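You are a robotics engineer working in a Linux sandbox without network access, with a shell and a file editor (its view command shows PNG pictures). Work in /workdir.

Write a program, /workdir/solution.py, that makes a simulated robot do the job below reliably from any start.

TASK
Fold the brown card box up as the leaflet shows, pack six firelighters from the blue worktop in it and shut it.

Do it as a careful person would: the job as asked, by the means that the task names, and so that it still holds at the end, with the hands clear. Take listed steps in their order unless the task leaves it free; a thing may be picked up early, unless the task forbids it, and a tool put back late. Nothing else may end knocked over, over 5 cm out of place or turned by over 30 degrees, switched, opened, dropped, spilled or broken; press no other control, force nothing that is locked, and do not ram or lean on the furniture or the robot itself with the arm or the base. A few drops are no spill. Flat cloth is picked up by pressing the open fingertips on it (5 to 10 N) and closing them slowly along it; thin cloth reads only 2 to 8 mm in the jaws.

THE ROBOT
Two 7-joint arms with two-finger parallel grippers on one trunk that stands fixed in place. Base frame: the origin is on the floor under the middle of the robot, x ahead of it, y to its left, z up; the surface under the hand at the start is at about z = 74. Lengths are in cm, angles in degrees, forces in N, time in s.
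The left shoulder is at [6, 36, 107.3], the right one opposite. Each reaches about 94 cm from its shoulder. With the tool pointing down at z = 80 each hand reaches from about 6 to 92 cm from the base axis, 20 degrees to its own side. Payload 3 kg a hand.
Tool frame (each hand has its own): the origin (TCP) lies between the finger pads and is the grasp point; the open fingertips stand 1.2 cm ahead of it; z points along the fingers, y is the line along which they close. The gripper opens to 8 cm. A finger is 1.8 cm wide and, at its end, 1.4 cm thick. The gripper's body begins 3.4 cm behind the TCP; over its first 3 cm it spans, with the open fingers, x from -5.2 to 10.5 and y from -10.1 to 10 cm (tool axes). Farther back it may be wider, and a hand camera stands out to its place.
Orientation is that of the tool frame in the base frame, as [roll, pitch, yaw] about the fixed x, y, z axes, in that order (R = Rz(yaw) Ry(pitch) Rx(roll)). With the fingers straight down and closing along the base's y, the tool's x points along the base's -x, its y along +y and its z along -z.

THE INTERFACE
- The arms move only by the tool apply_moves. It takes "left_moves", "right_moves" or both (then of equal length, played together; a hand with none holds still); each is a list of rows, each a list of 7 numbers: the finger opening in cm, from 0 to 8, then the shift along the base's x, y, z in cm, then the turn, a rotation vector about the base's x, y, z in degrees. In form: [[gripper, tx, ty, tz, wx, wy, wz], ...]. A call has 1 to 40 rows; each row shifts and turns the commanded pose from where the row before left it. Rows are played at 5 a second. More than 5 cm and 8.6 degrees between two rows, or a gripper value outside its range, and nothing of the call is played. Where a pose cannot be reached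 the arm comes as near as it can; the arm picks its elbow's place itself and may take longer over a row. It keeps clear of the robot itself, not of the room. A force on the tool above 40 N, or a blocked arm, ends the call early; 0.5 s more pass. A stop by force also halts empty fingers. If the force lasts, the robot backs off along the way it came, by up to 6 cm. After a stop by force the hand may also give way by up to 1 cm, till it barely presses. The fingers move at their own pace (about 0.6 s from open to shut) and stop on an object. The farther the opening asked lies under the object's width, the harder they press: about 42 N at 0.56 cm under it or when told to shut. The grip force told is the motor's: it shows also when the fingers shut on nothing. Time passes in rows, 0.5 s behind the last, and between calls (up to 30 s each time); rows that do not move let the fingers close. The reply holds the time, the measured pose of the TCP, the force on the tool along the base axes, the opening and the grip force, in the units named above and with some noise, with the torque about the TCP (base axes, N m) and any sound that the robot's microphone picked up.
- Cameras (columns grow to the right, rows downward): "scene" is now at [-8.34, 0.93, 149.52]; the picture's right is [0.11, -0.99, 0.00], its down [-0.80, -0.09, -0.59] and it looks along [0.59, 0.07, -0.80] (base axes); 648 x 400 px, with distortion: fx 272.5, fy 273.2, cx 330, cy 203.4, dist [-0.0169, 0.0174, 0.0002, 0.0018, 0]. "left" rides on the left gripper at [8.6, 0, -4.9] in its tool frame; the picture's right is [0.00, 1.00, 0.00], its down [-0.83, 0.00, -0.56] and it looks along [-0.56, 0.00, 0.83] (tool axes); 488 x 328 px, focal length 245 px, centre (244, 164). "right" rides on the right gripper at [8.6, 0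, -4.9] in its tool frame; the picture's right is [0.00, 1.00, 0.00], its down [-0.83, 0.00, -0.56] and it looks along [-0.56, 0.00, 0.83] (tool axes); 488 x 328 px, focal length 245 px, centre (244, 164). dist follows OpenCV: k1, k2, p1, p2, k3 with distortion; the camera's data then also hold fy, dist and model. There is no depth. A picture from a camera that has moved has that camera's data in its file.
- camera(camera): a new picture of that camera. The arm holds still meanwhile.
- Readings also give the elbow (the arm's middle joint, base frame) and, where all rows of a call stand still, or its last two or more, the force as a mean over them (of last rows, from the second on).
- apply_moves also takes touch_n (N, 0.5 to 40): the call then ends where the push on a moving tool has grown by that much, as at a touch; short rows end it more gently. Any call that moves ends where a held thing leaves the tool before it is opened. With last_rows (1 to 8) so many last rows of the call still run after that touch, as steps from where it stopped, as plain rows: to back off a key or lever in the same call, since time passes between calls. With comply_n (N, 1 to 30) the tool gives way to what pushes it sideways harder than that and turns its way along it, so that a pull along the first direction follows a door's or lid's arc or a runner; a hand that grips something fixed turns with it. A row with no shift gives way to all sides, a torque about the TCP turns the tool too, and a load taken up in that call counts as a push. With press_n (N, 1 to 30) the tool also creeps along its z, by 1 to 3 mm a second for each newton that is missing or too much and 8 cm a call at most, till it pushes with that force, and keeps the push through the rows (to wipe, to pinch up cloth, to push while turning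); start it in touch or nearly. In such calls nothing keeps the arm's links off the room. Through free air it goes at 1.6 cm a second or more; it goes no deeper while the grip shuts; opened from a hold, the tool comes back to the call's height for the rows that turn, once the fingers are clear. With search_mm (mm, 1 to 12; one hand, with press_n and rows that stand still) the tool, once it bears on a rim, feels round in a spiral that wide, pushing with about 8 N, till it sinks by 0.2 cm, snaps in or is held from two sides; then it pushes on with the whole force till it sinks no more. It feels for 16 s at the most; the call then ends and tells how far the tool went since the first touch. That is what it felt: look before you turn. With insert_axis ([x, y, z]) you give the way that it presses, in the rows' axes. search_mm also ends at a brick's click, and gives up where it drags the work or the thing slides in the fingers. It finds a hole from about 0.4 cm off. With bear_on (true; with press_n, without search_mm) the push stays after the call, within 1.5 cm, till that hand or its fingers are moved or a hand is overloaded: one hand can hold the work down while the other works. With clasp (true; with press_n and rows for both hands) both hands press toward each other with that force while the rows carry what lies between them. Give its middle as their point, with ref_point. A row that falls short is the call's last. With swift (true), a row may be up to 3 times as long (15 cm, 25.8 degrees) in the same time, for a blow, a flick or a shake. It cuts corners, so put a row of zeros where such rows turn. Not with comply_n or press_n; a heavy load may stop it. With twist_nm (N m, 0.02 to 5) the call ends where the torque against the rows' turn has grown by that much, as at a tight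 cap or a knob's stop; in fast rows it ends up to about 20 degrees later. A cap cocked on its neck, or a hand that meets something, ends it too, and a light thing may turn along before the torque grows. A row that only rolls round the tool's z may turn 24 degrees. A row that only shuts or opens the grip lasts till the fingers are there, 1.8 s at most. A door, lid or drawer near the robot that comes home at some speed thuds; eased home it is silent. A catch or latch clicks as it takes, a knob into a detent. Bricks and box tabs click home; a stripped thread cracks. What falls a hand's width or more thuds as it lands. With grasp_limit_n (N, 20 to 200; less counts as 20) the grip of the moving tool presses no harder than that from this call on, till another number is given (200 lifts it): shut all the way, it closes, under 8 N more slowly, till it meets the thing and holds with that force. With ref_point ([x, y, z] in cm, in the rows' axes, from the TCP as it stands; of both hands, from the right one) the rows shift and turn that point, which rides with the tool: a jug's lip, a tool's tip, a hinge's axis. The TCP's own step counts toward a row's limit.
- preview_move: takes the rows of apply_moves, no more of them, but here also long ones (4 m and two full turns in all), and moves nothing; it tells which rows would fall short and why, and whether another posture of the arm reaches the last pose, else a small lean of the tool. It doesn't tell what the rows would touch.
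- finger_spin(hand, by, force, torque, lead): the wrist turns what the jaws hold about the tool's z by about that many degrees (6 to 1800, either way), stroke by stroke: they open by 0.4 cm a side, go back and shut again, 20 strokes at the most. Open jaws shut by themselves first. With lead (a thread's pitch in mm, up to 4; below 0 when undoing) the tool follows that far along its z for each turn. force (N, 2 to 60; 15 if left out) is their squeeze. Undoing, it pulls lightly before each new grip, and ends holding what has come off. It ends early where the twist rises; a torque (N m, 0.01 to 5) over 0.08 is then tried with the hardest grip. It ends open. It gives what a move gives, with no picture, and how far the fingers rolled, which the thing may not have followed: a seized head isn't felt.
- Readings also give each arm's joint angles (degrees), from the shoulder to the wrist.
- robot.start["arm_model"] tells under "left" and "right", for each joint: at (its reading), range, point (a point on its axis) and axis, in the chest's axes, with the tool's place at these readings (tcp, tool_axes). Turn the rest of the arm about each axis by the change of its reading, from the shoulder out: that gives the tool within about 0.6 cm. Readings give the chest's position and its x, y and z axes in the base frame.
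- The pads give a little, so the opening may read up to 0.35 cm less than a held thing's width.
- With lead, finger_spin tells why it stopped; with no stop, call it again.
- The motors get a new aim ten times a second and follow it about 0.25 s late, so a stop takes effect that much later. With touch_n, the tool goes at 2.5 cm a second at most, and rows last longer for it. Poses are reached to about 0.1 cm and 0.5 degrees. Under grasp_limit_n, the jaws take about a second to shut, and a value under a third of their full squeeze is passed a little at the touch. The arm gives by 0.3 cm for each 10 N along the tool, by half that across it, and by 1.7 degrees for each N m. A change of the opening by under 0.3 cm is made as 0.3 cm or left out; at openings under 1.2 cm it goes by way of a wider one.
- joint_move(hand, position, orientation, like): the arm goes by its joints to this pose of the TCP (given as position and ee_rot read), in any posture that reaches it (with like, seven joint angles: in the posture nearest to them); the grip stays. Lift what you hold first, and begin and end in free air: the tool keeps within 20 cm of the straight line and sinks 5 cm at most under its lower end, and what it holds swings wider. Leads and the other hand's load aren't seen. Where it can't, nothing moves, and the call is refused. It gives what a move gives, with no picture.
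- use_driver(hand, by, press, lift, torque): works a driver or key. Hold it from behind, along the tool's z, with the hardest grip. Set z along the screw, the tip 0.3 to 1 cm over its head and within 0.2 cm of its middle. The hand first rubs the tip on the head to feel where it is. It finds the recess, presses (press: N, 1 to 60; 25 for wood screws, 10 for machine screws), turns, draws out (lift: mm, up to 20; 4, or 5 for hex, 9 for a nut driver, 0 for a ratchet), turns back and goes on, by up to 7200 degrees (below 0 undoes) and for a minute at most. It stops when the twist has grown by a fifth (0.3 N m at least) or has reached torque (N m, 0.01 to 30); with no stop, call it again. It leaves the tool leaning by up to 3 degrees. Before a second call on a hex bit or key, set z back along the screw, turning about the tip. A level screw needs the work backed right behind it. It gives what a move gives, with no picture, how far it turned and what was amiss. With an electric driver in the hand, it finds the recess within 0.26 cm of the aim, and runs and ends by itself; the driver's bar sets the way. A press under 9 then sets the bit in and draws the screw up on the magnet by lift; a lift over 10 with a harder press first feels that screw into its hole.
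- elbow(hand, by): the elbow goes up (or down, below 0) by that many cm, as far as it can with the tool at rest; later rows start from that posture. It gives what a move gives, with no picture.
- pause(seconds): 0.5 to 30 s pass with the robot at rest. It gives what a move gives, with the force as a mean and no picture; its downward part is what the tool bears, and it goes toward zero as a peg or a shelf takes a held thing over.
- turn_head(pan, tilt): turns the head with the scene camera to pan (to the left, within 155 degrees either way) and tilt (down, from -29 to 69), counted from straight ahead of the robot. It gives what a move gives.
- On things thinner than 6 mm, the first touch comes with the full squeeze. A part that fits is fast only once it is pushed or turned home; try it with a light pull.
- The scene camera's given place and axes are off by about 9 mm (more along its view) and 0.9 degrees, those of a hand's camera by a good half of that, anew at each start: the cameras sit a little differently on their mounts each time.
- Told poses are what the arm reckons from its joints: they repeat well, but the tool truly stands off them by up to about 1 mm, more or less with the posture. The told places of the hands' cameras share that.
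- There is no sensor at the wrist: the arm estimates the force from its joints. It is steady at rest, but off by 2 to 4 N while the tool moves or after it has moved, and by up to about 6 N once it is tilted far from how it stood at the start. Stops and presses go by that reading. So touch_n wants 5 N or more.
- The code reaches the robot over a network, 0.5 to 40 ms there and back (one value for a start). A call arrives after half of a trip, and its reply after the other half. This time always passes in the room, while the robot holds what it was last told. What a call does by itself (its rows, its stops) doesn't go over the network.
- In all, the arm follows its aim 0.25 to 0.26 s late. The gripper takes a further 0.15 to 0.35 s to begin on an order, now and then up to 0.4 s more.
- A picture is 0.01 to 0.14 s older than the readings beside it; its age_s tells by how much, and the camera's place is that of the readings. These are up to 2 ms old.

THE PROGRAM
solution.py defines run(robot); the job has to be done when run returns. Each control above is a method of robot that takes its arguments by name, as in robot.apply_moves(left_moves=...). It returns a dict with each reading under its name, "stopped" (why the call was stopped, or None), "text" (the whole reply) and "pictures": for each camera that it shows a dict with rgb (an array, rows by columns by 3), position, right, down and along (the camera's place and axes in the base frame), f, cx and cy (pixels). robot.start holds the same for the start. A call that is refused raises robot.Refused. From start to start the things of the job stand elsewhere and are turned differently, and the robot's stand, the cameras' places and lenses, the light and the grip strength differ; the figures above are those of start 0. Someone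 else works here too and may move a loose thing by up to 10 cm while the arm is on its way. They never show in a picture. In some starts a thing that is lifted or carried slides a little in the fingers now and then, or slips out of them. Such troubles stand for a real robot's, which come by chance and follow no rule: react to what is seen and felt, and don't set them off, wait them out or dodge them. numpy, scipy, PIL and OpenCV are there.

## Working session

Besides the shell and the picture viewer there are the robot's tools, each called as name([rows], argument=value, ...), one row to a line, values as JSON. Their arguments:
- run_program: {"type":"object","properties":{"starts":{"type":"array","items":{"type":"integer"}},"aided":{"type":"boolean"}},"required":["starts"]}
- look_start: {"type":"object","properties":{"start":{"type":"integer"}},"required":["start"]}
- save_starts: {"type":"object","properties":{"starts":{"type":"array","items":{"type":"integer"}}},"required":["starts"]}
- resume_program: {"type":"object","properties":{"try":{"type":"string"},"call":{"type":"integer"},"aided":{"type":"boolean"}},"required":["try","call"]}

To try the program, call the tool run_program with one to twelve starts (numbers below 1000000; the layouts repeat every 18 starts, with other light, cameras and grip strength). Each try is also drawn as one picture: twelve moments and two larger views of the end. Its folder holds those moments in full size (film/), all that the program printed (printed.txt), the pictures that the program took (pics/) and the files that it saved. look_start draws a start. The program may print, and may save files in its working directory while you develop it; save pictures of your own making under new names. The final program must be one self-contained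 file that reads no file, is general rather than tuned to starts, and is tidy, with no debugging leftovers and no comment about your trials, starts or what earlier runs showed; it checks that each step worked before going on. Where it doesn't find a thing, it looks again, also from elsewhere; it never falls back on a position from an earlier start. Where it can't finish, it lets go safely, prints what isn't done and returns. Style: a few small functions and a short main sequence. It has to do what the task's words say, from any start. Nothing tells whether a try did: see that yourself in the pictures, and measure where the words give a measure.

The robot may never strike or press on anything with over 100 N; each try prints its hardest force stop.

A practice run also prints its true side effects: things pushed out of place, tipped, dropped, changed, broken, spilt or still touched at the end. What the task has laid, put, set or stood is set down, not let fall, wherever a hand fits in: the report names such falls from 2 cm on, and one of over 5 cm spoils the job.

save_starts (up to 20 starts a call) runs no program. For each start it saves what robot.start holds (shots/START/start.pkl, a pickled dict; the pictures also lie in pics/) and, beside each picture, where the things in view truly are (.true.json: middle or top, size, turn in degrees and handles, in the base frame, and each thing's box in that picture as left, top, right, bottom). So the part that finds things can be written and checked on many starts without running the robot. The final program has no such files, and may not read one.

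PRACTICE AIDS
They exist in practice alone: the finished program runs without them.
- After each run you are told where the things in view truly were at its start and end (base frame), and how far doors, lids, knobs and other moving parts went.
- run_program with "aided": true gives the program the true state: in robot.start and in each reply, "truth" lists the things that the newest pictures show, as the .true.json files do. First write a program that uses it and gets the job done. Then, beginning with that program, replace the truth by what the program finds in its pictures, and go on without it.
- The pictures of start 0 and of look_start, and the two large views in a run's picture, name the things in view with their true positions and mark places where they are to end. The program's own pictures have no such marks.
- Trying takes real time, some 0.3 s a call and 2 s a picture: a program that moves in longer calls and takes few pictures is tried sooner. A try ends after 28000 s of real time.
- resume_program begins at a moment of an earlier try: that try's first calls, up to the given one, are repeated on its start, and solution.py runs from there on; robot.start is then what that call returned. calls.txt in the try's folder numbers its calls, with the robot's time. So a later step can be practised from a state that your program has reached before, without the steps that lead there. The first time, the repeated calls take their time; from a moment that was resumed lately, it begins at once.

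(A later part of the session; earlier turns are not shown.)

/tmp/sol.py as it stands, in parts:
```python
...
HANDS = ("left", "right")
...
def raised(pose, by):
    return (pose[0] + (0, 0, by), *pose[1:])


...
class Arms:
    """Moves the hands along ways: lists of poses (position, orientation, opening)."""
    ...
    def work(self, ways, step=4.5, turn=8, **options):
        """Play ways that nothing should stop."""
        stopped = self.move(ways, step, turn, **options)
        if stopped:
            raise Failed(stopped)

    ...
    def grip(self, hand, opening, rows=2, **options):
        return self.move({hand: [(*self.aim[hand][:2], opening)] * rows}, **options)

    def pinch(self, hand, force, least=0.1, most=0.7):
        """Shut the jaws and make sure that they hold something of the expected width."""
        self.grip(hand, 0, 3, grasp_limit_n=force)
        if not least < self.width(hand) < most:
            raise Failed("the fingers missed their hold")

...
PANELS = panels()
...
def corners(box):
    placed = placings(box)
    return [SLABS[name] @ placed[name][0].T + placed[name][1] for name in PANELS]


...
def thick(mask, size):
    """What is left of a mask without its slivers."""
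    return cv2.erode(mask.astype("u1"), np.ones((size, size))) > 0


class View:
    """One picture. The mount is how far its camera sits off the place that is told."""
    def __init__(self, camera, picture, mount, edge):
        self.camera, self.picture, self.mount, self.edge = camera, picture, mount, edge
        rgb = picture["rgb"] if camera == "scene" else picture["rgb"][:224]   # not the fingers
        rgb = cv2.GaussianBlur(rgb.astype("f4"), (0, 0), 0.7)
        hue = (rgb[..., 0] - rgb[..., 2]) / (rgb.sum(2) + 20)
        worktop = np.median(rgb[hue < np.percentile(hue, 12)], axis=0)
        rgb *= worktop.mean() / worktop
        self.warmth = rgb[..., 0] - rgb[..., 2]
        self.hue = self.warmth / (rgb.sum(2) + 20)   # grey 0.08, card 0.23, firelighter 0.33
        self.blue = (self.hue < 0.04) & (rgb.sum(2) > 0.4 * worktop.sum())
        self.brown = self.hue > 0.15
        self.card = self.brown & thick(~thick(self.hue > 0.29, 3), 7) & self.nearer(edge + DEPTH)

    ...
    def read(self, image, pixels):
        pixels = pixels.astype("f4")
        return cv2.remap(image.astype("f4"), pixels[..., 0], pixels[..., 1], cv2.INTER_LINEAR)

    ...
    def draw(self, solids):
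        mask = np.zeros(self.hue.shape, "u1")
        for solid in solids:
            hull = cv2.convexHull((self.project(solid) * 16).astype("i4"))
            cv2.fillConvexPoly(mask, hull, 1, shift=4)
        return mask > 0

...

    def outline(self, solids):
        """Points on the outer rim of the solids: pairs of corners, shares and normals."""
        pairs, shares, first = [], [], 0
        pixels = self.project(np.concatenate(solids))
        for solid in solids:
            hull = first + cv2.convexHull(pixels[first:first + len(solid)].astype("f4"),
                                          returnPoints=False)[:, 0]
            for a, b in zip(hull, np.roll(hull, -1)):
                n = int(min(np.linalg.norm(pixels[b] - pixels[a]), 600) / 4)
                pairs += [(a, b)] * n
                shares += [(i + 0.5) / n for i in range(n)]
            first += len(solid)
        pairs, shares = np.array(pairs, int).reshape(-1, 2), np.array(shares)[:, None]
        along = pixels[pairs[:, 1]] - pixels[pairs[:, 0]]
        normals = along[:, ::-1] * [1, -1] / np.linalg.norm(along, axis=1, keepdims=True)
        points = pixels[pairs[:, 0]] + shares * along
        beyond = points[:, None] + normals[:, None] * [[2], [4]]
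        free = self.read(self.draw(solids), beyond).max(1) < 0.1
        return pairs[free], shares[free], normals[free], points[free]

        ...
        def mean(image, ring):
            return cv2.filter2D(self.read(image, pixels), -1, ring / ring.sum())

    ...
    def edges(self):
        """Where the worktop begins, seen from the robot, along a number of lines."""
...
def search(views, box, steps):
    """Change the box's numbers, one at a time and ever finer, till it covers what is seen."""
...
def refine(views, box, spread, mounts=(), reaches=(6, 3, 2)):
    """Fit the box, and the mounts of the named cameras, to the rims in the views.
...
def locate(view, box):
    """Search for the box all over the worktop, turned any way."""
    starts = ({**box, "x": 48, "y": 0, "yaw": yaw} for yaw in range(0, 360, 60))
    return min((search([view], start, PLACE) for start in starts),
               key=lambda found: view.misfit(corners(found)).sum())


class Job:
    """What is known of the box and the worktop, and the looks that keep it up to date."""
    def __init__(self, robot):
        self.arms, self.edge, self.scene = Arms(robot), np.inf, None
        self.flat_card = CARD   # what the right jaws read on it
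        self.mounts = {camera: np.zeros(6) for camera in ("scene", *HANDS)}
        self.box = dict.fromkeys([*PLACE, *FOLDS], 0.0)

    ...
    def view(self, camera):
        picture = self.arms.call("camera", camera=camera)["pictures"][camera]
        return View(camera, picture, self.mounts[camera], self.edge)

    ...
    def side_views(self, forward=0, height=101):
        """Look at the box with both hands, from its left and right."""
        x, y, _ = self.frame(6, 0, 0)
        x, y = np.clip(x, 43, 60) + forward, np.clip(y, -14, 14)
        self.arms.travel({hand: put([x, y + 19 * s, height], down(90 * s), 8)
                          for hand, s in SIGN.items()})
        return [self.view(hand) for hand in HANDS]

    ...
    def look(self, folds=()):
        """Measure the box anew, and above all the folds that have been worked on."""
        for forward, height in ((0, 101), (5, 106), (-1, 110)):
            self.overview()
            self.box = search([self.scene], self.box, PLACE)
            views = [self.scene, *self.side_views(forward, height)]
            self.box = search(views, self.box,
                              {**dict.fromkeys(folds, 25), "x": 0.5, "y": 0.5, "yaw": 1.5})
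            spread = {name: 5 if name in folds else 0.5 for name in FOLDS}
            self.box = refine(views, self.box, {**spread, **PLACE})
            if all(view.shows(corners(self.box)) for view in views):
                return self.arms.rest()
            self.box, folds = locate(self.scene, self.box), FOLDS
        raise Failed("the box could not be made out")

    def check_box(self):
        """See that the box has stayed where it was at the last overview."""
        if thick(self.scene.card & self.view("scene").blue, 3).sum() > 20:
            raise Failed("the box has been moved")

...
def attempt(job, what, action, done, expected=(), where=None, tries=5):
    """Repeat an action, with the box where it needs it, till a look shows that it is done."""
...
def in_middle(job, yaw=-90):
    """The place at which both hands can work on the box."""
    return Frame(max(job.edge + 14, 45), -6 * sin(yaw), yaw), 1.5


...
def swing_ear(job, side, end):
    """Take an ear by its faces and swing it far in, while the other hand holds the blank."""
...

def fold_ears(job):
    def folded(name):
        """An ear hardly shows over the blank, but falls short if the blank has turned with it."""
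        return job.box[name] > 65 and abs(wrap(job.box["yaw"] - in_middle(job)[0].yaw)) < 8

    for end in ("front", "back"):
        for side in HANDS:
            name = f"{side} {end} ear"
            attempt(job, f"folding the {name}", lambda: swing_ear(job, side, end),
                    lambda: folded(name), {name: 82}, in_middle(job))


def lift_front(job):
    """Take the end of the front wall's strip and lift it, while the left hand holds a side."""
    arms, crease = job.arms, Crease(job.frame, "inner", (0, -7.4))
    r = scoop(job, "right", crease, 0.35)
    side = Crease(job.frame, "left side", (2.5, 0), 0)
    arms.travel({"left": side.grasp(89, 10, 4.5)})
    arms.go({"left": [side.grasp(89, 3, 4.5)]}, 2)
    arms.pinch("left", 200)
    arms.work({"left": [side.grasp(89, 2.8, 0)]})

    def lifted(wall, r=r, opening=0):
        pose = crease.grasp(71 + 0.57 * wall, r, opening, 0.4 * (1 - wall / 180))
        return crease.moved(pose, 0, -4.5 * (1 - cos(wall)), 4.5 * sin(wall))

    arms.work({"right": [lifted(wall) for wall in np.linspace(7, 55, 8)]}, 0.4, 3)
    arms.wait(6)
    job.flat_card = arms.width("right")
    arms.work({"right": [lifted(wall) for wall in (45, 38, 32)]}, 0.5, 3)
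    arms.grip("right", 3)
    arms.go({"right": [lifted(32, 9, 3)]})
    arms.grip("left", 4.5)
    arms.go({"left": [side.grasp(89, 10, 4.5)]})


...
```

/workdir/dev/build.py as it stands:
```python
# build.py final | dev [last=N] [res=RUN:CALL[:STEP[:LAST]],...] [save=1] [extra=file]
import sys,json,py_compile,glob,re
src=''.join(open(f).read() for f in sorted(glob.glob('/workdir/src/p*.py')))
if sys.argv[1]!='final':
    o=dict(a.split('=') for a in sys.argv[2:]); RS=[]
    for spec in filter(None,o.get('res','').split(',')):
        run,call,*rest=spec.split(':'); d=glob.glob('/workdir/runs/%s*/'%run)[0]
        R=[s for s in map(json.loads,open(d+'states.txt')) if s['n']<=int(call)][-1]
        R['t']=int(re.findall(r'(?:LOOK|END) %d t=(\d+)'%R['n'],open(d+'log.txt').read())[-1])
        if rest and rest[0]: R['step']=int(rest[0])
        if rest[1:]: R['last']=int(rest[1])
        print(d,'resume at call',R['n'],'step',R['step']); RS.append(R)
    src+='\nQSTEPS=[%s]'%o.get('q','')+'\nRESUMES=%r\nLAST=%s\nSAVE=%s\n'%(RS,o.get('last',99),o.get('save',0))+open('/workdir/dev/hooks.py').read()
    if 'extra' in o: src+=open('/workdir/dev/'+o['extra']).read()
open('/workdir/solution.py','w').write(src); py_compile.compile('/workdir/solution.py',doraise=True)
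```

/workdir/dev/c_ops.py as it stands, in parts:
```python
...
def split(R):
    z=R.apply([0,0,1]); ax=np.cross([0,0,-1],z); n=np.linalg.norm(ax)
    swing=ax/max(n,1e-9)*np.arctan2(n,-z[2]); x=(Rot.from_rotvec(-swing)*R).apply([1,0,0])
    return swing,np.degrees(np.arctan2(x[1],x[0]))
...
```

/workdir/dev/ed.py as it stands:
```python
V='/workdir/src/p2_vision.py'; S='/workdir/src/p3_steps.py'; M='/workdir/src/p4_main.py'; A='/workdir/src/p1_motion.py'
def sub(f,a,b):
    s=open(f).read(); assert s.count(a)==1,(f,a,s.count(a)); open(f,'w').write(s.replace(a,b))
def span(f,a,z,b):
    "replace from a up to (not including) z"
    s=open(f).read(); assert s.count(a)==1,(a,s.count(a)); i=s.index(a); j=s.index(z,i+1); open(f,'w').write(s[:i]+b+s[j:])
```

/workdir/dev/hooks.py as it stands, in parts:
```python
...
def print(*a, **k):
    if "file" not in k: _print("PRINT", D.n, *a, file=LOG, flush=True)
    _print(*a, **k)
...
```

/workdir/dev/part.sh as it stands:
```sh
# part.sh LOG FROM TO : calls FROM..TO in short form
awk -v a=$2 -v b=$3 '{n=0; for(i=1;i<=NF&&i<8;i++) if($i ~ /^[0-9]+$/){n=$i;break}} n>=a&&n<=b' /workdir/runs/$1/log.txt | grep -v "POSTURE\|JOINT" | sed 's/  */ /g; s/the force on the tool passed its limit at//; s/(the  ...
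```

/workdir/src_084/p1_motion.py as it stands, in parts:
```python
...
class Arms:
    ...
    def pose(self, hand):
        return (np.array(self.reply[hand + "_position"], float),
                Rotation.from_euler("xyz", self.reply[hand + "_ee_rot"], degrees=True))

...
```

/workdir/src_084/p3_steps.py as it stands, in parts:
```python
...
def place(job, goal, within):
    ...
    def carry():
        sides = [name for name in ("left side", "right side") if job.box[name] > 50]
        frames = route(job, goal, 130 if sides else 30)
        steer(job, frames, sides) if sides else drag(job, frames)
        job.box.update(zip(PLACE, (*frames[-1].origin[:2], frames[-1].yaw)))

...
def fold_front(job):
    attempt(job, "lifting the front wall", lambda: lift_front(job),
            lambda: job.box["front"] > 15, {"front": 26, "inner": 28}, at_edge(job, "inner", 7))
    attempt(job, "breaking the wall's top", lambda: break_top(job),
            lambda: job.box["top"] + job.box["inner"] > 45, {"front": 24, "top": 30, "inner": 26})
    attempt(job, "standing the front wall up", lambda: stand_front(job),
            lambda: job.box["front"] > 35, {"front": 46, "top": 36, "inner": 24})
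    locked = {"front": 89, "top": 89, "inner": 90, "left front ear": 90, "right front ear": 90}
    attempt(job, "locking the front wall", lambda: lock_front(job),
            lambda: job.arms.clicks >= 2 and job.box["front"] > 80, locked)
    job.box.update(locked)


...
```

```bash
cd /workdir && cp solution_084.py /tmp/sol.py && cat > dev/alarm.py <<'E'
import sys,os,json,glob
sys.path.insert(0,'/tmp'); import sol
import numpy as np, cv2
from PIL import Image
def load(p,cam='scene',edge=31):
    j=json.load(open(p[:-4]+'.json')); j['rgb']=np.asarray(Image.open(p).convert('RGB'))
    return sol.View(cam,j,np.zeros(6),edge)
def pairs(d):
    pics=sorted([p for p in os.listdir(d+'/pics') if p.endswith('png') and not p.startswith('000')],key=lambda p:int(p.split('_')[0]))
    # an overview is a scene picture followed by left+right; a check is a scene picture after them
    ref=None
    for i,p in enumerate(pics):
        if 'scene' not in p: continue
        if i+2<len(pics) and 'left' in pics[i+1] and 'right' in pics[i+2] and int(pics[i+2].split('_')[0])-int(pics[i+1].split('_')[0])==1: ref=p
        elif ref and i and int(p.split('_')[0])-int(pics[i-1].split('_')[0])<7: yield d+'/pics/'+ref,d+'/pics/'+p
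if __name__=='__main__':
    d=sys.argv[1]; out=[]
    for a,b in pairs(d):
        A,B=load(a,edge=float(sys.argv[2])),load(b,edge=float(sys.argv[2]))
        m=sol.thick(A.card&B.blue,3); n=m.sum()
        print(os.path.basename(a)[:3],os.path.basename(b)[:3],n,end=' | ')
        if n>20 and len(out)<6:
            im=B.picture['rgb'].copy(); im[m]=(255,0,0); out.append(np.hstack([A.picture['rgb'],im]))
    if out: Image.fromarray(np.vstack(out[::2])).save('dev/alarm.png')
E
python3 dev/alarm.py runs/084_start132 35
```

```text
002 032 0 | 002 033 0 | 122 128 0 | 140 146 0 | 155 161 0 | 168 174 0 | 189 195 90 | 198 204 73 | 207 213 8 | 222 228 0 | 235 241 78 | 244 250 41 | 253 259 1 | 272 278 0 | 286 292 0 | 310 316 0 | 333 339 0 | 355 361 0 | 377 383 0 | 398 404 0 | 420 426 0 | 434 440 0 | 460 466 1 | 477 483 0 | 495 501 0 | 534 540 0 | 548 554 121 | 557 563 75 | 566 572 33 | 575 581 2 | 593 599 0 | 607 613 0 | 626 632 0 | 639 645 0 | 658 664 0 | 671 677 0 | 694 700 0 | 717 723 0 | 743 749 0 | 757 762 0 | 763 773 0 | 763 779 0 | 780 790 0 | 798 808 0 | 816 826 0 | 834 844 0 | 852 862 0 | 852 871 0 | 879 885 0 | 879 889 0 | 897 903 0 | 897 907 0 | 927 933 0 | 
```

View /workdir/dev/alarm.png

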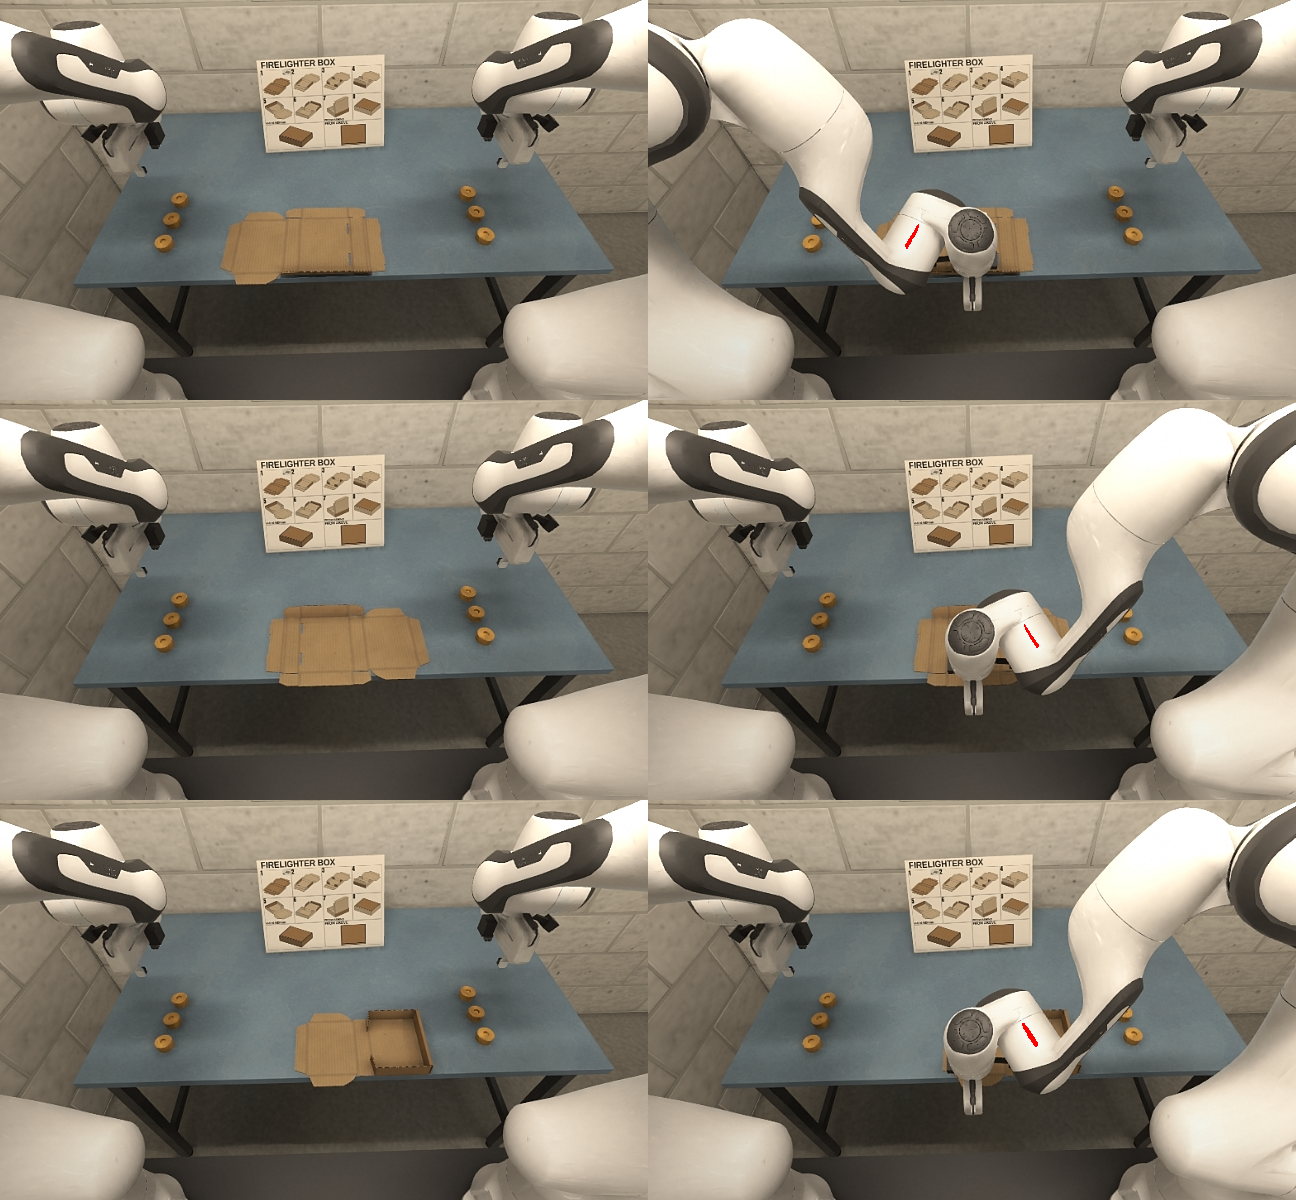

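```bash
cd /workdir && cat > dev/alarm2.py <<'E'
import sys,glob,os
sys.path.insert(0,'/workdir/dev'); from alarm import *
from multiprocessing import Pool
def one(d):
    res=[]; ratio=[]
    for a,b in pairs(d):
        A,B=load(a,edge=33),load(b,edge=33)
        raw=cv2.GaussianBlur(B.picture['rgb'].astype('f4'),(0,0),0.7)
        m=A.card&B.blue
        res.append([sol.thick(m,3).sum(), sol.thick(m&(raw.max(2)<245),3).sum(), sol.thick(m&(raw[...,0]<225),3).sum()])
        big=sol.thick(B.blue,15); ratio.append(np.percentile(raw[big],[99.9],axis=0)[0])
    res=np.array(res)
    return os.path.basename(d),np.sort(res,0)[-2:].T.tolist(),np.median(ratio,0).round().tolist()
with Pool(6) as p:
    for r in p.map(one,sorted(glob.glob('runs/07[1269]_start*')+glob.glob('runs/084_start*'))): print(*r)
E
nproc; time python3 dev/alarm2.py
```

```text
2
071_start1234 [[0, 0], [0, 0], [0, 0]] [87.0, 99.0, 104.0]
071_start36 [[0, 0], [0, 0], [0, 0]] [112.0, 127.0, 138.0]
071_start38 [[0, 0], [0, 0], [0, 0]] [110.0, 129.0, 139.0]
071_start39 [[0, 0], [0, 0], [0, 0]] [109.0, 125.0, 138.0]
071_start40 [[0, 0], [0, 0], [0, 0]] [80.0, 96.0, 108.0]
071_start42 [[0, 0], [0, 0], [0, 0]] [98.0, 114.0, 124.0]
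071_start43 [[0, 0], [0, 0], [0, 0]] [103.0, 110.0, 116.0]
071_start46 [[0, 0], [0, 0], [0, 0]] [92.0, 102.0, 109.0]
071_start47 [[0, 0], [0, 0], [0, 0]] [113.0, 123.0, 129.0]
071_start50001 [[0, 0], [0, 0], [0, 0]] [71.0, 85.0, 99.0]
071_start55 [[0, 0], [0, 0], [0, 0]] [99.0, 112.0, 122.0]
071_start77 [[0, 0], [0, 0], [0, 0]] [101.0, 113.0, 125.0]
072_start108 [[0, 0], [0, 0], [0, 0]] [82.0, 97.0, 111.0]
072_start109 [[0, 0], [0, 0], [0, 0]] [136.0, 152.0, 157.0]
072_start110 [[0, 0], [0, 0], [0, 0]] [126.0, 146.0, 155.0]
072_start111 [[0, 0], [0, 0], [0, 0]] [87.0, 104.0, 119.0]
072_start112 [[0, 0], [0, 0], [0, 0]] [83.0, 97.0, 106.0]
072_start113 [[0, 0], [0, 0], [0, 0]] [101.0, 111.0, 119.0]
072_start114 [[0, 0], [0, 0], [0, 0]] [110.0, 125.0, 132.0]
072_start115 [[0, 1], [0, 0], [0, 0]] [149.0, 158.0, 162.0]
072_start116 [[0, 0], [0, 0], [0, 0]] [184.0, 189.0, 190.0]
072_start117 [[0, 0], [0, 0], [0, 0]] [102.0, 121.0, 138.0]
072_start118 [[0, 0], [0, 0], [0, 0]] [101.0, 116.0, 124.0]
072_start119 [[0, 0], [0, 0], [0, 0]] [109.0, 120.0, 125.0]
076_start111 [[0, 0], [0, 0], [0, 0]] [86.0, 103.0, 118.0]
076_start114 [[0, 0], [0, 0], [0, 0]] [109.0, 125.0, 130.0]
076_start37 [[0, 0], [0, 0], [0, 0]] [97.0, 110.0, 114.0]
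076_start41 [[0, 0], [0, 0], [0, 0]] [80.0, 89.0, 92.0]
076_start44 [[0, 0], [0, 0], [0, 0]] [108.0, 124.0, 132.0]
076_start45 [[0, 0], [0, 0], [0, 0]] [100.0, 118.0, 126.0]
076_start48 [[0, 0], [0, 0], [0, 0]] [103.0, 112.0, 115.0]
076_start49 [[0, 0], [0, 0], [0, 0]] [97.0, 122.0, 140.0]
079_start120 [[0, 0], [0, 0], [0, 0]] [103.0, 122.0, 139.0]
079_start121 [[0, 0], [0, 0], [0, 0]] [100.0, 113.0, 118.0]
079_start122 [[0, 0], [0, 0], [0, 0]] [133.0, 154.0, 159.0]
079_start123 [[0, 0], [0, 0], [0, 0]] [95.0, 114.0, 123.0]
079_start124 [[0, 0], [0, 0], [0, 0]] [89.0, 104.0, 118.0]
079_start125 [[0, 0], [0, 0], [0, 0]] [105.0, 124.0, 134.0]
079_start126 [[0, 0], [0, 0], [0, 0]] [93.0, 109.0, 124.0]
079_start127 [[0, 0], [0, 0], [0, 0]] [119.0, 138.0, 148.0]
079_start128 [[0, 0], [0, 0], [0, 0]] [107.0, 118.0, 122.0]
079_start129 [[0, 0], [0, 0], [0, 0]] [95.0, 109.0, 117.0]
079_start130 [[0, 0], [0, 0], [0, 0]] [116.0, 144.0, 164.0]
079_start131 [[0, 0], [0, 0], [0, 0]] [107.0, 122.0, 129.0]
084_start132 [[90, 121], [27, 30], [0, 0]] [255.0, 255.0, 255.0]
084_start133 [[0, 0], [0, 0], [0, 0]] [113.0, 121.0, 120.0]
084_start134 [[0, 0], [0, 0], [0, 0]] [87.0, 101.0, 110.0]
084_start135 [[0, 0], [0, 0], [0, 0]] [113.0, 125.0, 129.0]
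084_start136 [[0, 0], [0, 0], [0, 0]] [102.0, 117.0, 125.0]
084_start137 [[0, 0], [0, 0], [0, 0]] [96.0, 114.0, 121.0]
084_start138 [[0, 0], [0, 0], [0, 0]] [90.0, 104.0, 111.0]
084_start139 [[0, 0], [0, 0], [0, 0]] [92.0, 104.0, 105.0]
084_start140 [[0, 0], [0, 0], [0, 0]] [85.0, 103.0, 115.0]
084_start141 [[0, 0], [0, 0], [0, 0]] [84.0, 94.0, 102.0]
084_start142 [[0, 0], [0, 0], [0, 0]] [81.0, 97.0, 109.0]
084_start143 [[0, 0], [0, 0], [0, 0]] [110.0, 124.0, 135.0]
real	1m51.706s
user	3m11.982s
sys	0m22.274s
```

```bash
cd /workdir && cat runs/06[6-9]_start*/log.txt runs/07[1678]_start*/log.txt | grep "TEXT" | grep "stopped" | sed "s/^ *TEXT [0-9]* //; s/:[0-9]*'/'/g; s/in row [0-9]* //; s/(the readings.*//; s/; the commanded.*//; s/at [0-9]* N//" | sort | uniq -c | sort -rn | cut -c1-170
```

```text
     39 ['deliver', 'park'] stopped (right hand): the force on the tool changed by as much as was asked
     32 ['deliver', 'park'] stopped (left hand): the force on the tool changed by as much as was asked
     17 ['deliver', 'put_in'] stopped (left hand): the force on the tool changed by as much as was asked
     16 ['deliver', 'put_in'] stopped (right hand): the force on the tool changed by as much as was asked
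     16 ['deliver', 'deliver'] stopped (right hand): the force on the tool changed by as much as was asked
     15 ['squeeze', 'lock_front'] stopped (right hand): the force on the tool passed its limit  
     15 ['scoop', 'curl'] stopped (right hand): the force on the tool passed its limit  
     14 ['squeeze', 'roll_over'] stopped (right hand): the held thing left the tool
     13 ['deliver', 'deliver'] stopped (left hand): the force on the tool changed by as much as was asked
      7 ['scoop', 'curl'] stopped (right hand): the held thing left the tool
      6 ['drag', 'carry'] stopped (right hand): the force on the tool passed its limit  
      6 ['close_lid', 'act'] stopped (right hand): the force on the tool passed its limit  
      2 ['squeeze', 'lock_front'] stopped (right hand): the held thing left the tool
      2 ['scoop', 'lift_front'] stopped (right hand): the force on the tool passed its limit  
      1 ['squeeze', 'roll_over'] stopped (right hand): the force on the tool passed its limit  
      1 ['scoop', 'lift_front'] stopped (right hand): the held thing left the tool
      1 ['scoop', 'lift_front'] stopped (right hand): the force on the tool changed by as much as was asked
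      1 ['roll_over', 'lock_front'] stopped (right hand): the held thing left the tool
      1 ['pinch', 'swing_ear'] stopped (left hand): the force on the tool passed its limit  
      1 ['drag', 'approach'] stopped (right hand): the force on the tool passed its limit  
      1 ['curl', 'act'] stopped (right hand): the held thing left the tool
      1 ['curl', 'act'] stopped (right hand): the force on the tool passed its limit  
```

```bash
cd /workdir && cat > dev/earshade.py <<'E'
import sys,os,json,glob,re,pickle
sys.path.insert(0,'/tmp'); import sol
import numpy as np, cv2
from PIL import Image
def pic(p):
    j=json.load(open(p[:-4]+'.json')); j['rgb']=np.asarray(Image.open(p).convert('RGB')); return j
cases=[]
for d in sorted(glob.glob('runs/06[6-8]_start*')+glob.glob('runs/07[1678]_start*')):
    if not os.path.exists(d+'/states.txt'): continue
    calls=[l.split() for l in open(d+'/calls.txt')]
    pics=sorted([p for p in os.listdir(d+'/pics') if p.endswith('png') and not p.startswith('000')],key=lambda p:int(p.split('_')[0]))
    cams=[int(c[0]) for c in calls if c[-1]=='camera']
    if len(cams)!=len(pics): print('skip',d,len(cams),len(pics)); continue
    log=open(d+'/log.txt').read(); states={s['n']:s for s in map(json.loads,open(d+'/states.txt'))}
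    for m in re.finditer(r'DO folding the (\w+ \w+ ear) (\d+)',log):
        look=re.search(r'LOOK (\d+) .*',log[m.end():])
        if not look: continue
        n=int(look[1]); name=m[1]; ab=name[0].upper()+name.split()[1][0]+'e'
        t=re.search(ab+r':(-?\d+)/(-?\d+)',look[0])
        three=[d+'/pics/'+p for c,p in zip(cams,pics) if c<=n][-3:]
        cases.append((d,name,int(t[2]) if t else 0,states[n],three))
pickle.dump(cases,open('dev/earcases.pkl','wb')); print(len(cases), sorted(c[2] for c in cases))
E
python3 dev/earshade.py
```

```text
212 [-20, -17, -13, -12, 62, 81, 81, 81, 81, 81, 81, 81, 81, 81, 81, 81, 81, 81, 81, 81, 81, 81, 81, 81, 81, 81, 81, 81, 81, 81, 82, 82, 82, 82, 82, 82, 82, 82, 82, 82, 82, 82, 82, 82, 82, 82, 82, 82, 82, 82, 82, 82, 82, 82, 82, 82, 82, 82, 82, 82, 82, 82, 82, 82, 82, 82, 82, 82, 82, 82, 82, 82, 82, 82, 82, 82, 82, 82, 82, 82, 82, 82, 82, 82, 82, 82, 82, 82, 82, 82, 82, 82, 82, 82, 82, 82, 82, 82, 82, 82, 82, 82, 82, 82, 82, 82, 82, 82, 82, 82, 82, 82, 82, 82, 82, 82, 82, 82, 82, 82, 82, 82, 82, 82, 82, 82, 82, 82, 82, 82, 82, 82, 82, 82, 82, 82, 82, 82, 82, 82, 82, 82, 82, 82, 82, 82, 82, 82, 82, 82, 82, 82, 82, 82, 82, 82, 82, 82, 82, 82, 82, 82, 82, 83, 83, 83, 83, 83, 83, 83, 83, 83, 83, 83, 83, 83, 83, 83, 83, 83, 83, 83, 83, 83, 83, 83, 83, 83, 83, 83, 83, 83, 83, 83, 83, 83, 83, 83, 83, 83, 83, 83, 83, 83, 83, 83, 83, 83, 83, 83, 83, 83]
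```

```bash
cd /workdir && cat > dev/earshade2.py <<'E'
import sys,os,json,glob,re,pickle
sys.path.insert(0,'/tmp'); import sol
import numpy as np, cv2
from PIL import Image
def pic(p):
    j=json.load(open(p[:-4]+'.json')); j['rgb']=np.asarray(Image.open(p).convert('RGB')); return j
def cam(p): return p.split('_')[-1][:-4]
NAMES=list(sol.PANELS)
ANG=np.arange(-20,101,5)
def curves(views,box,name):
    out=[]
    for v in views:
        light=cv2.GaussianBlur(v.picture['rgb'][:v.hue.shape[0]].astype('f4'),(0,0),0.7).sum(2)
        flat=np.median(light[v.card]); row=[]
        dark=np.where(v.brown,1-light/flat,0)
        for a in ANG:
            m=v.draw([sol.corners({**box,name:a})[NAMES.index(name)]])
            row.append((m.sum(),dark[m].sum(),np.abs(dark[m]).sum(),(~v.brown[m]).sum()))
        out.append(row)
    return np.array(out,float)
def offline(d,looks):
    pics=sorted([d+'/pics/'+p for p in os.listdir(d+'/pics') if p.endswith('png') and not p.startswith('000')],key=lambda p:int(p.split('/')[-1].split('_')[0]))
    mounts={c:np.zeros(6) for c in ('scene','left','right')}
    vs=[sol.View(cam(p),pic(p),mounts[cam(p)],np.inf) for p in pics[:12]]
    box=sol.locate(vs[0],dict.fromkeys([*sol.PLACE,*sol.FOLDS],0.0))
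    box=sol.refine(vs[1:],box,sol.PLACE,mounts,(16,10,6,3,2)); edge=np.median([x for v in vs[1:11] for x in v.edges()])
    for n,name,true,folds in looks:
        three=[p for p in pics if int(p.split('/')[-1].split('_')[0])>=n][:3]
        vs=[sol.View(cam(p),pic(p),mounts[cam(p)],edge) for p in three]
        b=sol.locate(vs[0],{**box,**folds}); b=sol.search(vs,b,{'x':.5,'y':.5,'yaw':1.5}); b=sol.refine(vs,b,{**{k:.5 for k in sol.FOLDS},**sol.PLACE})
        yield (d,name,true,dict(box=b,mounts=mounts,edge=edge),three)
if __name__=='__main__':
    cases=pickle.load(open('dev/earcases.pkl','rb'))
    F={'left side':88,'right side':88,'left front ear':82,'right front ear':82,'left back ear':82,'right back ear':-15}
    cases+=list(offline('runs/084_start141',[(360,'left back ear',36,F),(374,'left back ear',36,F),(389,'left back ear',36,F),(411,'left back ear',36,{**F,'right back ear':82})]))
    res=[]
    for d,name,true,s,three in cases:
        vs=[sol.View(cam(p),pic(p),np.array(s['mounts'][cam(p)]),s['edge']) for p in three]
        res.append((d,name,true,s['box'][name],curves(vs,s['box'],name)))
    pickle.dump(res,open('dev/earcurves.pkl','wb')); pickle.dump(cases,open('dev/earcases_all.pkl','wb'))
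E
python3 dev/earshade2.py && python3 - <<'E'
import pickle,numpy as np,collections
ANG=np.arange(-20,101,5)
res=pickle.load(open('/workdir/dev/earcurves.pkl','rb'))
for label,f in {'sum dark-.1':lambda c:(c[...,1]-0.1*c[...,0]).sum(0),'sum dark-.2':lambda c:(c[...,1]-0.2*c[...,0]).sum(0),'mean':lambda c:c[...,1].sum(0)/c[...,0].sum(0),'mean hands':lambda c:c[1:,:,1].sum(0)/np.maximum(c[1:,:,0].sum(0),1),'mean-blue':lambda c:(c[...,1]-.3*c[...,3]).sum(0)/c[...,0].sum(0)}.items():
    est=[(r[2],int(ANG[f(r[4]).argmax()]),r[1]) for r in res]
    print(label,'neg',[(t,e) for t,e,_ in est if t<75])
    for n in sorted({e[2] for e in est}): print('   ',n,sorted(collections.Counter(e for t,e,m in est if t>=75 and m==n).items()))
E
```

```text
sum dark-.1 neg [(-13, -10), (-17, -20), (62, 60), (-20, -20), (-12, -15), (36, 25), (36, 35), (36, 35), (36, 35)]
    left back ear [(80, 15), (85, 36)]
    left front ear [(75, 1), (80, 51)]
    right back ear [(85, 38), (90, 14)]
    right front ear [(80, 30), (85, 22)]
sum dark-.2 neg [(-13, -10), (-17, -15), (62, 60), (-20, -20), (-12, -15), (36, 25), (36, 30), (36, 35), (36, 35)]
    left back ear [(80, 17), (85, 34)]
    left front ear [(75, 2), (80, 50)]
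    right back ear [(85, 42), (90, 10)]
    right front ear [(75, 1), (80, 45), (85, 6)]
mean neg [(-13, -10), (-17, -15), (62, 55), (-20, 5), (-12, -15), (36, 25), (36, 30), (36, 35), (36, 30)]
    left back ear [(80, 20), (85, 31)]
    left front ear [(75, 25), (80, 27)]
    right back ear [(80, 1), (85, 39), (90, 12)]
    right front ear [(75, 36), (80, 16)]
mean hands neg [(-13, -10), (-17, -20), (62, 50), (-20, 5), (-12, -15), (36, 25), (36, 30), (36, 30), (36, 30)]
    left back ear [(80, 41), (85, 10)]
    left front ear [(75, 50), (80, 2)]
    right back ear [(80, 3), (85, 34), (90, 15)]
    right front ear [(75, 45), (80, 7)]
mean-blue neg [(-13, -10), (-17, -15), (62, 55), (-20, 5), (-12, -15), (36, 25), (36, 30), (36, 35), (36, 35)]
    left back ear [(80, 9), (85, 41), (90, 1)]
    left front ear [(75, 16), (80, 36)]
    right back ear [(80, 1), (85, 38), (90, 13)]
    right front ear [(75, 31), (80, 21)]
```

```bash
cd /workdir && grep -n "def fold_ears\|def pinch\|class View\|class Job" src/*.py && python3 - <<'E'
exec(open('/workdir/dev/ed.py').read())
sub(A,'''        self.grip(hand, 0, 3, grasp_limit_n=force)
        if not least''','''        self.work({hand: [(*self.aim[hand][:2], 0)] * 3}, grasp_limit_n=force)
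        if not least''')
sub(V,'''        hue = (rgb[..., 0] - rgb[..., 2]) / (rgb.sum(2) + 20)
        worktop = np.median(rgb[hue < np.percentile(hue, 12)], axis=0)
        rgb *= worktop.mean() / worktop
        self.warmth = rgb[..., 0] - rgb[..., 2]
        self.hue = self.warmth / (rgb.sum(2) + 20)   # grey 0.08, card 0.23, firelighter 0.33
        self.blue = (self.hue < 0.04) & (rgb.sum(2) > 0.4 * worktop.sum())
''','''        hue, glare = (rgb[..., 0] - rgb[..., 2]) / (rgb.sum(2) + 20), rgb[..., 0] > 225
        worktop = np.median(rgb[hue < np.percentile(hue, 12)], axis=0)
        rgb *= worktop.mean() / worktop
        self.warmth, self.light = rgb[..., 0] - rgb[..., 2], rgb.sum(2)
        self.hue = self.warmth / (self.light + 20)   # grey 0.08, card 0.23, firelighter 0.33
        self.blue = (self.hue < 0.04) & (self.light > 0.4 * worktop.sum()) & ~glare
''')
sub(V,'''    def outline(self, solids):''','''    def shade(self, solids):
        """How much shaded card, less lit card, there is where the solids would be."""
        darker = np.where(self.brown, 1 - self.light / np.median(self.light[self.card]), 0)
        return (darker - 0.12)[self.draw(solids)].sum()

    def outline(self, solids):''')
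sub(V,'''        self.arms, self.edge, self.scene = Arms(robot), np.inf, None
''','''        self.arms, self.edge, self.scene, self.views = Arms(robot), np.inf, None, []
''')
sub(V,'''            views = [self.scene, *self.side_views(forward, height)]
''','''            self.views = views = [self.scene, *self.side_views(forward, height)]
''')
sub(V,'''    def check_box(self):''','''    def measure_ear(self, name):
        """An ear that stands over the blank shows only by its shade."""
        def shade(angle):
            ear = corners({**self.box, name: angle})[list(PANELS).index(name)]
            return sum(view.shade([ear]) for view in self.views)

        self.box[name] = max(range(-20, 101, 4), key=shade)
        return self.box[name]

    def check_box(self):''')
span(S,'def fold_ears(job):','def lift_front(job):','''def fold_ears(job):
    for end in ("front", "back"):
        for side in HANDS:
            name = f"{side} {end} ear"
            attempt(job, f"folding the {name}", lambda: swing_ear(job, side, end),
                    lambda: job.measure_ear(name) > 65, {name: 82}, in_middle(job))


''')
E
python3 dev/build.py final && cp solution.py /tmp/sol.py && diff solution_084.py solution.py
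```

```text
src/p1_motion.py:236:    def pinch(self, hand, force, least=0.1, most=0.7):
src/p2_vision.py:66:class View:
src/p2_vision.py:248:class Job:
src/p3_steps.py:237:def fold_ears(job):
238c238
<         self.grip(hand, 0, 3, grasp_limit_n=force)
---
>         self.work({hand: [(*self.aim[hand][:2], 0)] * 3}, grasp_limit_n=force)
337c337
<         hue = (rgb[..., 0] - rgb[..., 2]) / (rgb.sum(2) + 20)
---
>         hue, glare = (rgb[..., 0] - rgb[..., 2]) / (rgb.sum(2) + 20), rgb[..., 0] > 225
340,342c340,342
<         self.warmth = rgb[..., 0] - rgb[..., 2]
<         self.hue = self.warmth / (rgb.sum(2) + 20)   # grey 0.08, card 0.23, firelighter 0.33
<         self.blue = (self.hue < 0.04) & (rgb.sum(2) > 0.4 * worktop.sum())
---
>         self.warmth, self.light = rgb[..., 0] - rgb[..., 2], rgb.sum(2)
>         self.hue = self.warmth / (self.light + 20)   # grey 0.08, card 0.23, firelighter 0.33
>         self.blue = (self.hue < 0.04) & (self.light > 0.4 * worktop.sum()) & ~glare
389a390,394
>     def shade(self, solids):
>         """How much shaded card, less lit card, there is where the solids would be."""
>         darker = np.where(self.brown, 1 - self.light / np.median(self.light[self.card]), 0)
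>         return (darker - 0.12)[self.draw(solids)].sum()
> 
516c521
<         self.arms, self.edge, self.scene = Arms(robot), np.inf, None
---
>         self.arms, self.edge, self.scene, self.views = Arms(robot), np.inf, None, []
576c581
<             views = [self.scene, *self.side_views(forward, height)]
---
>             self.views = views = [self.scene, *self.side_views(forward, height)]
585a591,599
>     def measure_ear(self, name):
>         """An ear that stands over the blank shows only by its shade."""
>         def shade(angle):
>             ear = corners({**self.box, name: angle})[list(PANELS).index(name)]
>             return sum(view.shade([ear]) for view in self.views)
> 
>         self.box[name] = max(range(-20, 101, 4), key=shade)
>         return self.box[name]
> 
831,834d844
<     def folded(name):
<         """An ear hardly shows over the blank, but falls short if the blank has turned with it."""
<         return job.box[name] > 65 and abs(wrap(job.box["yaw"] - in_middle(job)[0].yaw)) < 8
< 
839c849
<                     lambda: folded(name), {name: 82}, in_middle(job))
---
>                     lambda: job.measure_ear(name) > 65, {name: 82}, in_middle(job))
```

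```bash
cd /workdir && cat > dev/earshade3.py <<'E'
import sys; sys.path.insert(0,'/workdir/dev')
from earshade2 import *
import collections
from multiprocessing import Pool
EARS=[f'{s} {e} ear' for e in ('front','back') for s in sol.HANDS]
class R: start={h+k:v for h in sol.HANDS for k,v in (('_position',[0,0,0]),('_ee_rot',[0,0,0]))}
def one(d):
    calls=[l.split() for l in open(d+'/calls.txt')]
    pics=sorted([p for p in os.listdir(d+'/pics') if p.endswith('png') and not p.startswith('000')],key=lambda p:int(p.split('_')[0]))
    cams=[int(c[0]) for c in calls if c[-1]=='camera']; pauses=[int(c[0]) for c in calls if c[-1]=='pause']
    if len(pauses)<8: return d,None
    def after(n): return int(next(p for c,p in zip(cams,pics) if c>n).split('_')[0])
    S={'left side':88,'right side':88}; out=[]
    for _,_,true,s,three in offline(d,[(after(pauses[3]),'',-15,{**S,**dict.fromkeys(EARS,-15)}),(after(pauses[7]),'',82,{**S,**dict.fromkeys(EARS,82)})]):
        job=sol.Job(R); job.box=s['box']; job.views=[sol.View(cam(p),pic(p),np.array(s['mounts'][cam(p)]),s['edge']) for p in three]
        out.append([job.measure_ear(e) for e in EARS])
        dark=[sum(v.shade([sol.corners(job.box)[NAMES.index(e)]]) for v in job.views)/sum(v.draw([sol.corners(job.box)[NAMES.index(e)]]).sum() for v in job.views)+0.12 for e in EARS]
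        out.append(round(min(dark),2))
    return os.path.basename(d),out
with Pool(2) as p:
    for r in p.map(one,sorted(glob.glob('runs/07[129]_start*')+glob.glob('runs/084_start*'))): print(*r)
E
time python3 dev/earshade3.py
```

```text
071_start1234 [[-16, -8, -16, -8], np.float64(0.2), [80, 84, 80, 84], np.float64(0.4)]
071_start36 [[-12, -16, -12, -16], np.float64(0.22), [80, 80, 80, 84], np.float64(0.39)]
071_start38 [[-16, -20, -16, -20], np.float64(0.21), [76, 84, 84, 84], np.float64(0.41)]
071_start39 [[-12, -8, -12, -8], np.float64(0.2), [80, 84, 84, 84], np.float64(0.37)]
071_start40 [[-8, -12, -12, -16], np.float64(0.19), [80, 80, 84, 84], np.float64(0.37)]
071_start42 [[-16, -8, -16, -12], np.float64(0.2), [80, 84, 84, 84], np.float64(0.41)]
071_start43 [[-12, -8, -12, -12], np.float64(0.24), [80, 80, 84, 88], np.float64(0.41)]
071_start46 [[-12, -12, -12, -12], np.float64(0.19), [80, 80, 84, 88], np.float64(0.39)]
071_start47 [[-12, -12, -16, -12], np.float64(0.19), [76, 80, 84, 84], np.float64(0.41)]
071_start50001 [[-12, -8, -12, -8], np.float64(0.18), [80, 84, 80, 84], np.float64(0.37)]
071_start55 [[-16, -12, -16, -12], np.float64(0.19), [80, 84, 84, 84], np.float64(0.37)]
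071_start77 [[-12, -16, -12, -16], np.float64(0.21), [80, 84, 80, 84], np.float64(0.39)]
072_start108 [[-20, -12, -16, -12], np.float64(0.2), [76, 80, 84, 88], np.float64(0.38)]
072_start109 [[-16, -8, -16, -8], np.float64(0.21), [80, 80, 84, 84], np.float64(0.4)]
072_start110 [[-16, -8, -16, -4], np.float64(0.24), [80, 80, 80, 88], np.float64(0.41)]
072_start111 [[-16, -20, -16, -16], np.float64(0.2), [80, 80, 84, 88], np.float64(0.4)]
072_start112 [[-8, -12, -8, -16], np.float64(0.21), [80, 80, 84, 84], np.float64(0.38)]
072_start113 [[-12, -12, -12, -12], np.float64(0.18), [80, 84, 84, 84], np.float64(0.35)]
072_start114 [[-12, -8, -12, -12], np.float64(0.15), [80, 80, 84, 88], np.float64(0.38)]
072_start115 [[-16, -8, -16, -12], np.float64(0.21), [76, 84, 84, 88], np.float64(0.37)]
072_start116 [[-16, -8, -16, -8], np.float64(0.19), [76, 76, 84, 92], np.float64(0.4)]
072_start117 [[-16, -12, -16, -12], np.float64(0.19), [80, 80, 80, 92], np.float64(0.4)]
072_start118 [[-16, -12, -16, -12], np.float64(0.22), [80, 80, 84, 88], np.float64(0.4)]
072_start119 [[-16, -8, -16, -8], np.float64(0.14), [76, 84, 88, 88], np.float64(0.38)]
079_start120 [[-12, -4, -12, -8], np.float64(0.17), [76, 84, 80, 84], np.float64(0.39)]
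079_start121 [[-12, -8, -16, -12], np.float64(0.2), [80, 84, 84, 84], np.float64(0.39)]
079_start122 [[-12, -12, -12, -12], np.float64(0.19), [76, 84, 84, 88], np.float64(0.39)]
079_start123 [[-12, -8, -12, -8], np.float64(0.2), [76, 80, 84, 88], np.float64(0.39)]
079_start124 [[-20, -12, -16, -12], np.float64(0.2), [80, 84, 80, 84], np.float64(0.39)]
079_start125 [[-12, -12, -16, -12], np.float64(0.22), [80, 84, 84, 88], np.float64(0.39)]
079_start126 [[-16, -12, -16, -12], np.float64(0.21), [76, 80, 84, 84], np.float64(0.39)]
079_start127 [[-16, -4, -16, -4], np.float64(0.18), [80, 80, 80, 84], np.float64(0.39)]
079_start128 [[-16, -8, -16, -8], np.float64(0.18), [80, 84, 84, 88], np.float64(0.39)]
079_start129 [[-16, -20, -16, -20], np.float64(0.2), [76, 80, 84, 84], np.float64(0.38)]
079_start130 [[-16, -8, -16, -8], np.float64(0.18), [80, 84, 84, 92], np.float64(0.37)]
079_start131 [[-20, -12, -16, -12], np.float64(0.2), [80, 84, 84, 84], np.float64(0.37)]
084_start132 [[-12, -12, -12, -16], np.float64(0.22), [80, 84, 84, 84], np.float64(0.4)]
084_start133 [[-12, -12, -12, -12], np.float64(0.19), [80, 84, 84, 84], np.float64(0.38)]
084_start134 [[-12, -12, -12, -12], np.float64(0.19), [80, 84, 84, 88], np.float64(0.4)]
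084_start135 [[-20, -8, -16, -8], np.float64(0.23), [80, 80, 84, 84], np.float64(0.42)]
084_start136 [[-12, -12, -12, -12], np.float64(0.2), [80, 84, 84, 88], np.float64(0.39)]
084_start137 [[-12, -12, -12, -12], np.float64(0.19), [80, 80, 84, 88], np.float64(0.4)]
084_start138 [[-12, -8, -12, -12], np.float64(0.19), [80, 84, 80, 88], np.float64(0.39)]
084_start139 [[-16, -8, -16, -8], np.float64(0.21), [80, 80, 84, 88], np.float64(0.38)]
084_start140 [[-12, -12, -12, -12], np.float64(0.2), [80, 84, 84, 88], np.float64(0.41)]
084_start141 [[-12, -8, -12, -12], np.float64(0.17), [80, 84, 36, 88], np.float64(0.26)]
084_start142 [[-20, -8, -16, -8], np.float64(0.22), [80, 84, 84, 84], np.float64(0.38)]
084_start143 [[-12, -8, -12, -12], np.float64(0.22), [80, 80, 84, 84], np.float64(0.38)]
real	2m28.926s
user	4m50.270s
sys	0m1.725s
```

```bash
cd /workdir && cat > dev/loose.py <<'E'

_swing, _hold = swing_ear, hold_down
class LO: seen = set(); loose = False
def swing_ear(job, side, end):
    k = int(job.arms.robot.start["left_position"][0] * 100) % 2
    LO.loose = (side, end) not in LO.seen and ((side == "left") == (end == "front")) == bool(k)
    LO.seen.add((side, end)); log("SWING", side, end, "from", job.box[f"{side} {end} ear"], "loose", LO.loose)
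    try: _swing(job, side, end)
    finally: LO.loose = False
def hold_down(job, hand, *a, **k):
    _hold(job, hand, *a, **k)
    if LO.loose: job.arms.work({hand: [raised(job.arms.aim[hand], 0.3)]})
E
python3 dev/build.py dev extra=loose.py; for s in 0 1 2 3 4 5; do python3 -c "
import pickle,sys
try:
    s=pickle.load(open('shots/$s/start.pkl','rb')); print($s,int(s['left_position'][0]*100)%2)
except Exception as e: print(e)"; done
```

```text
0 0
1 0
2 0
3 1
4 1
5 0
```

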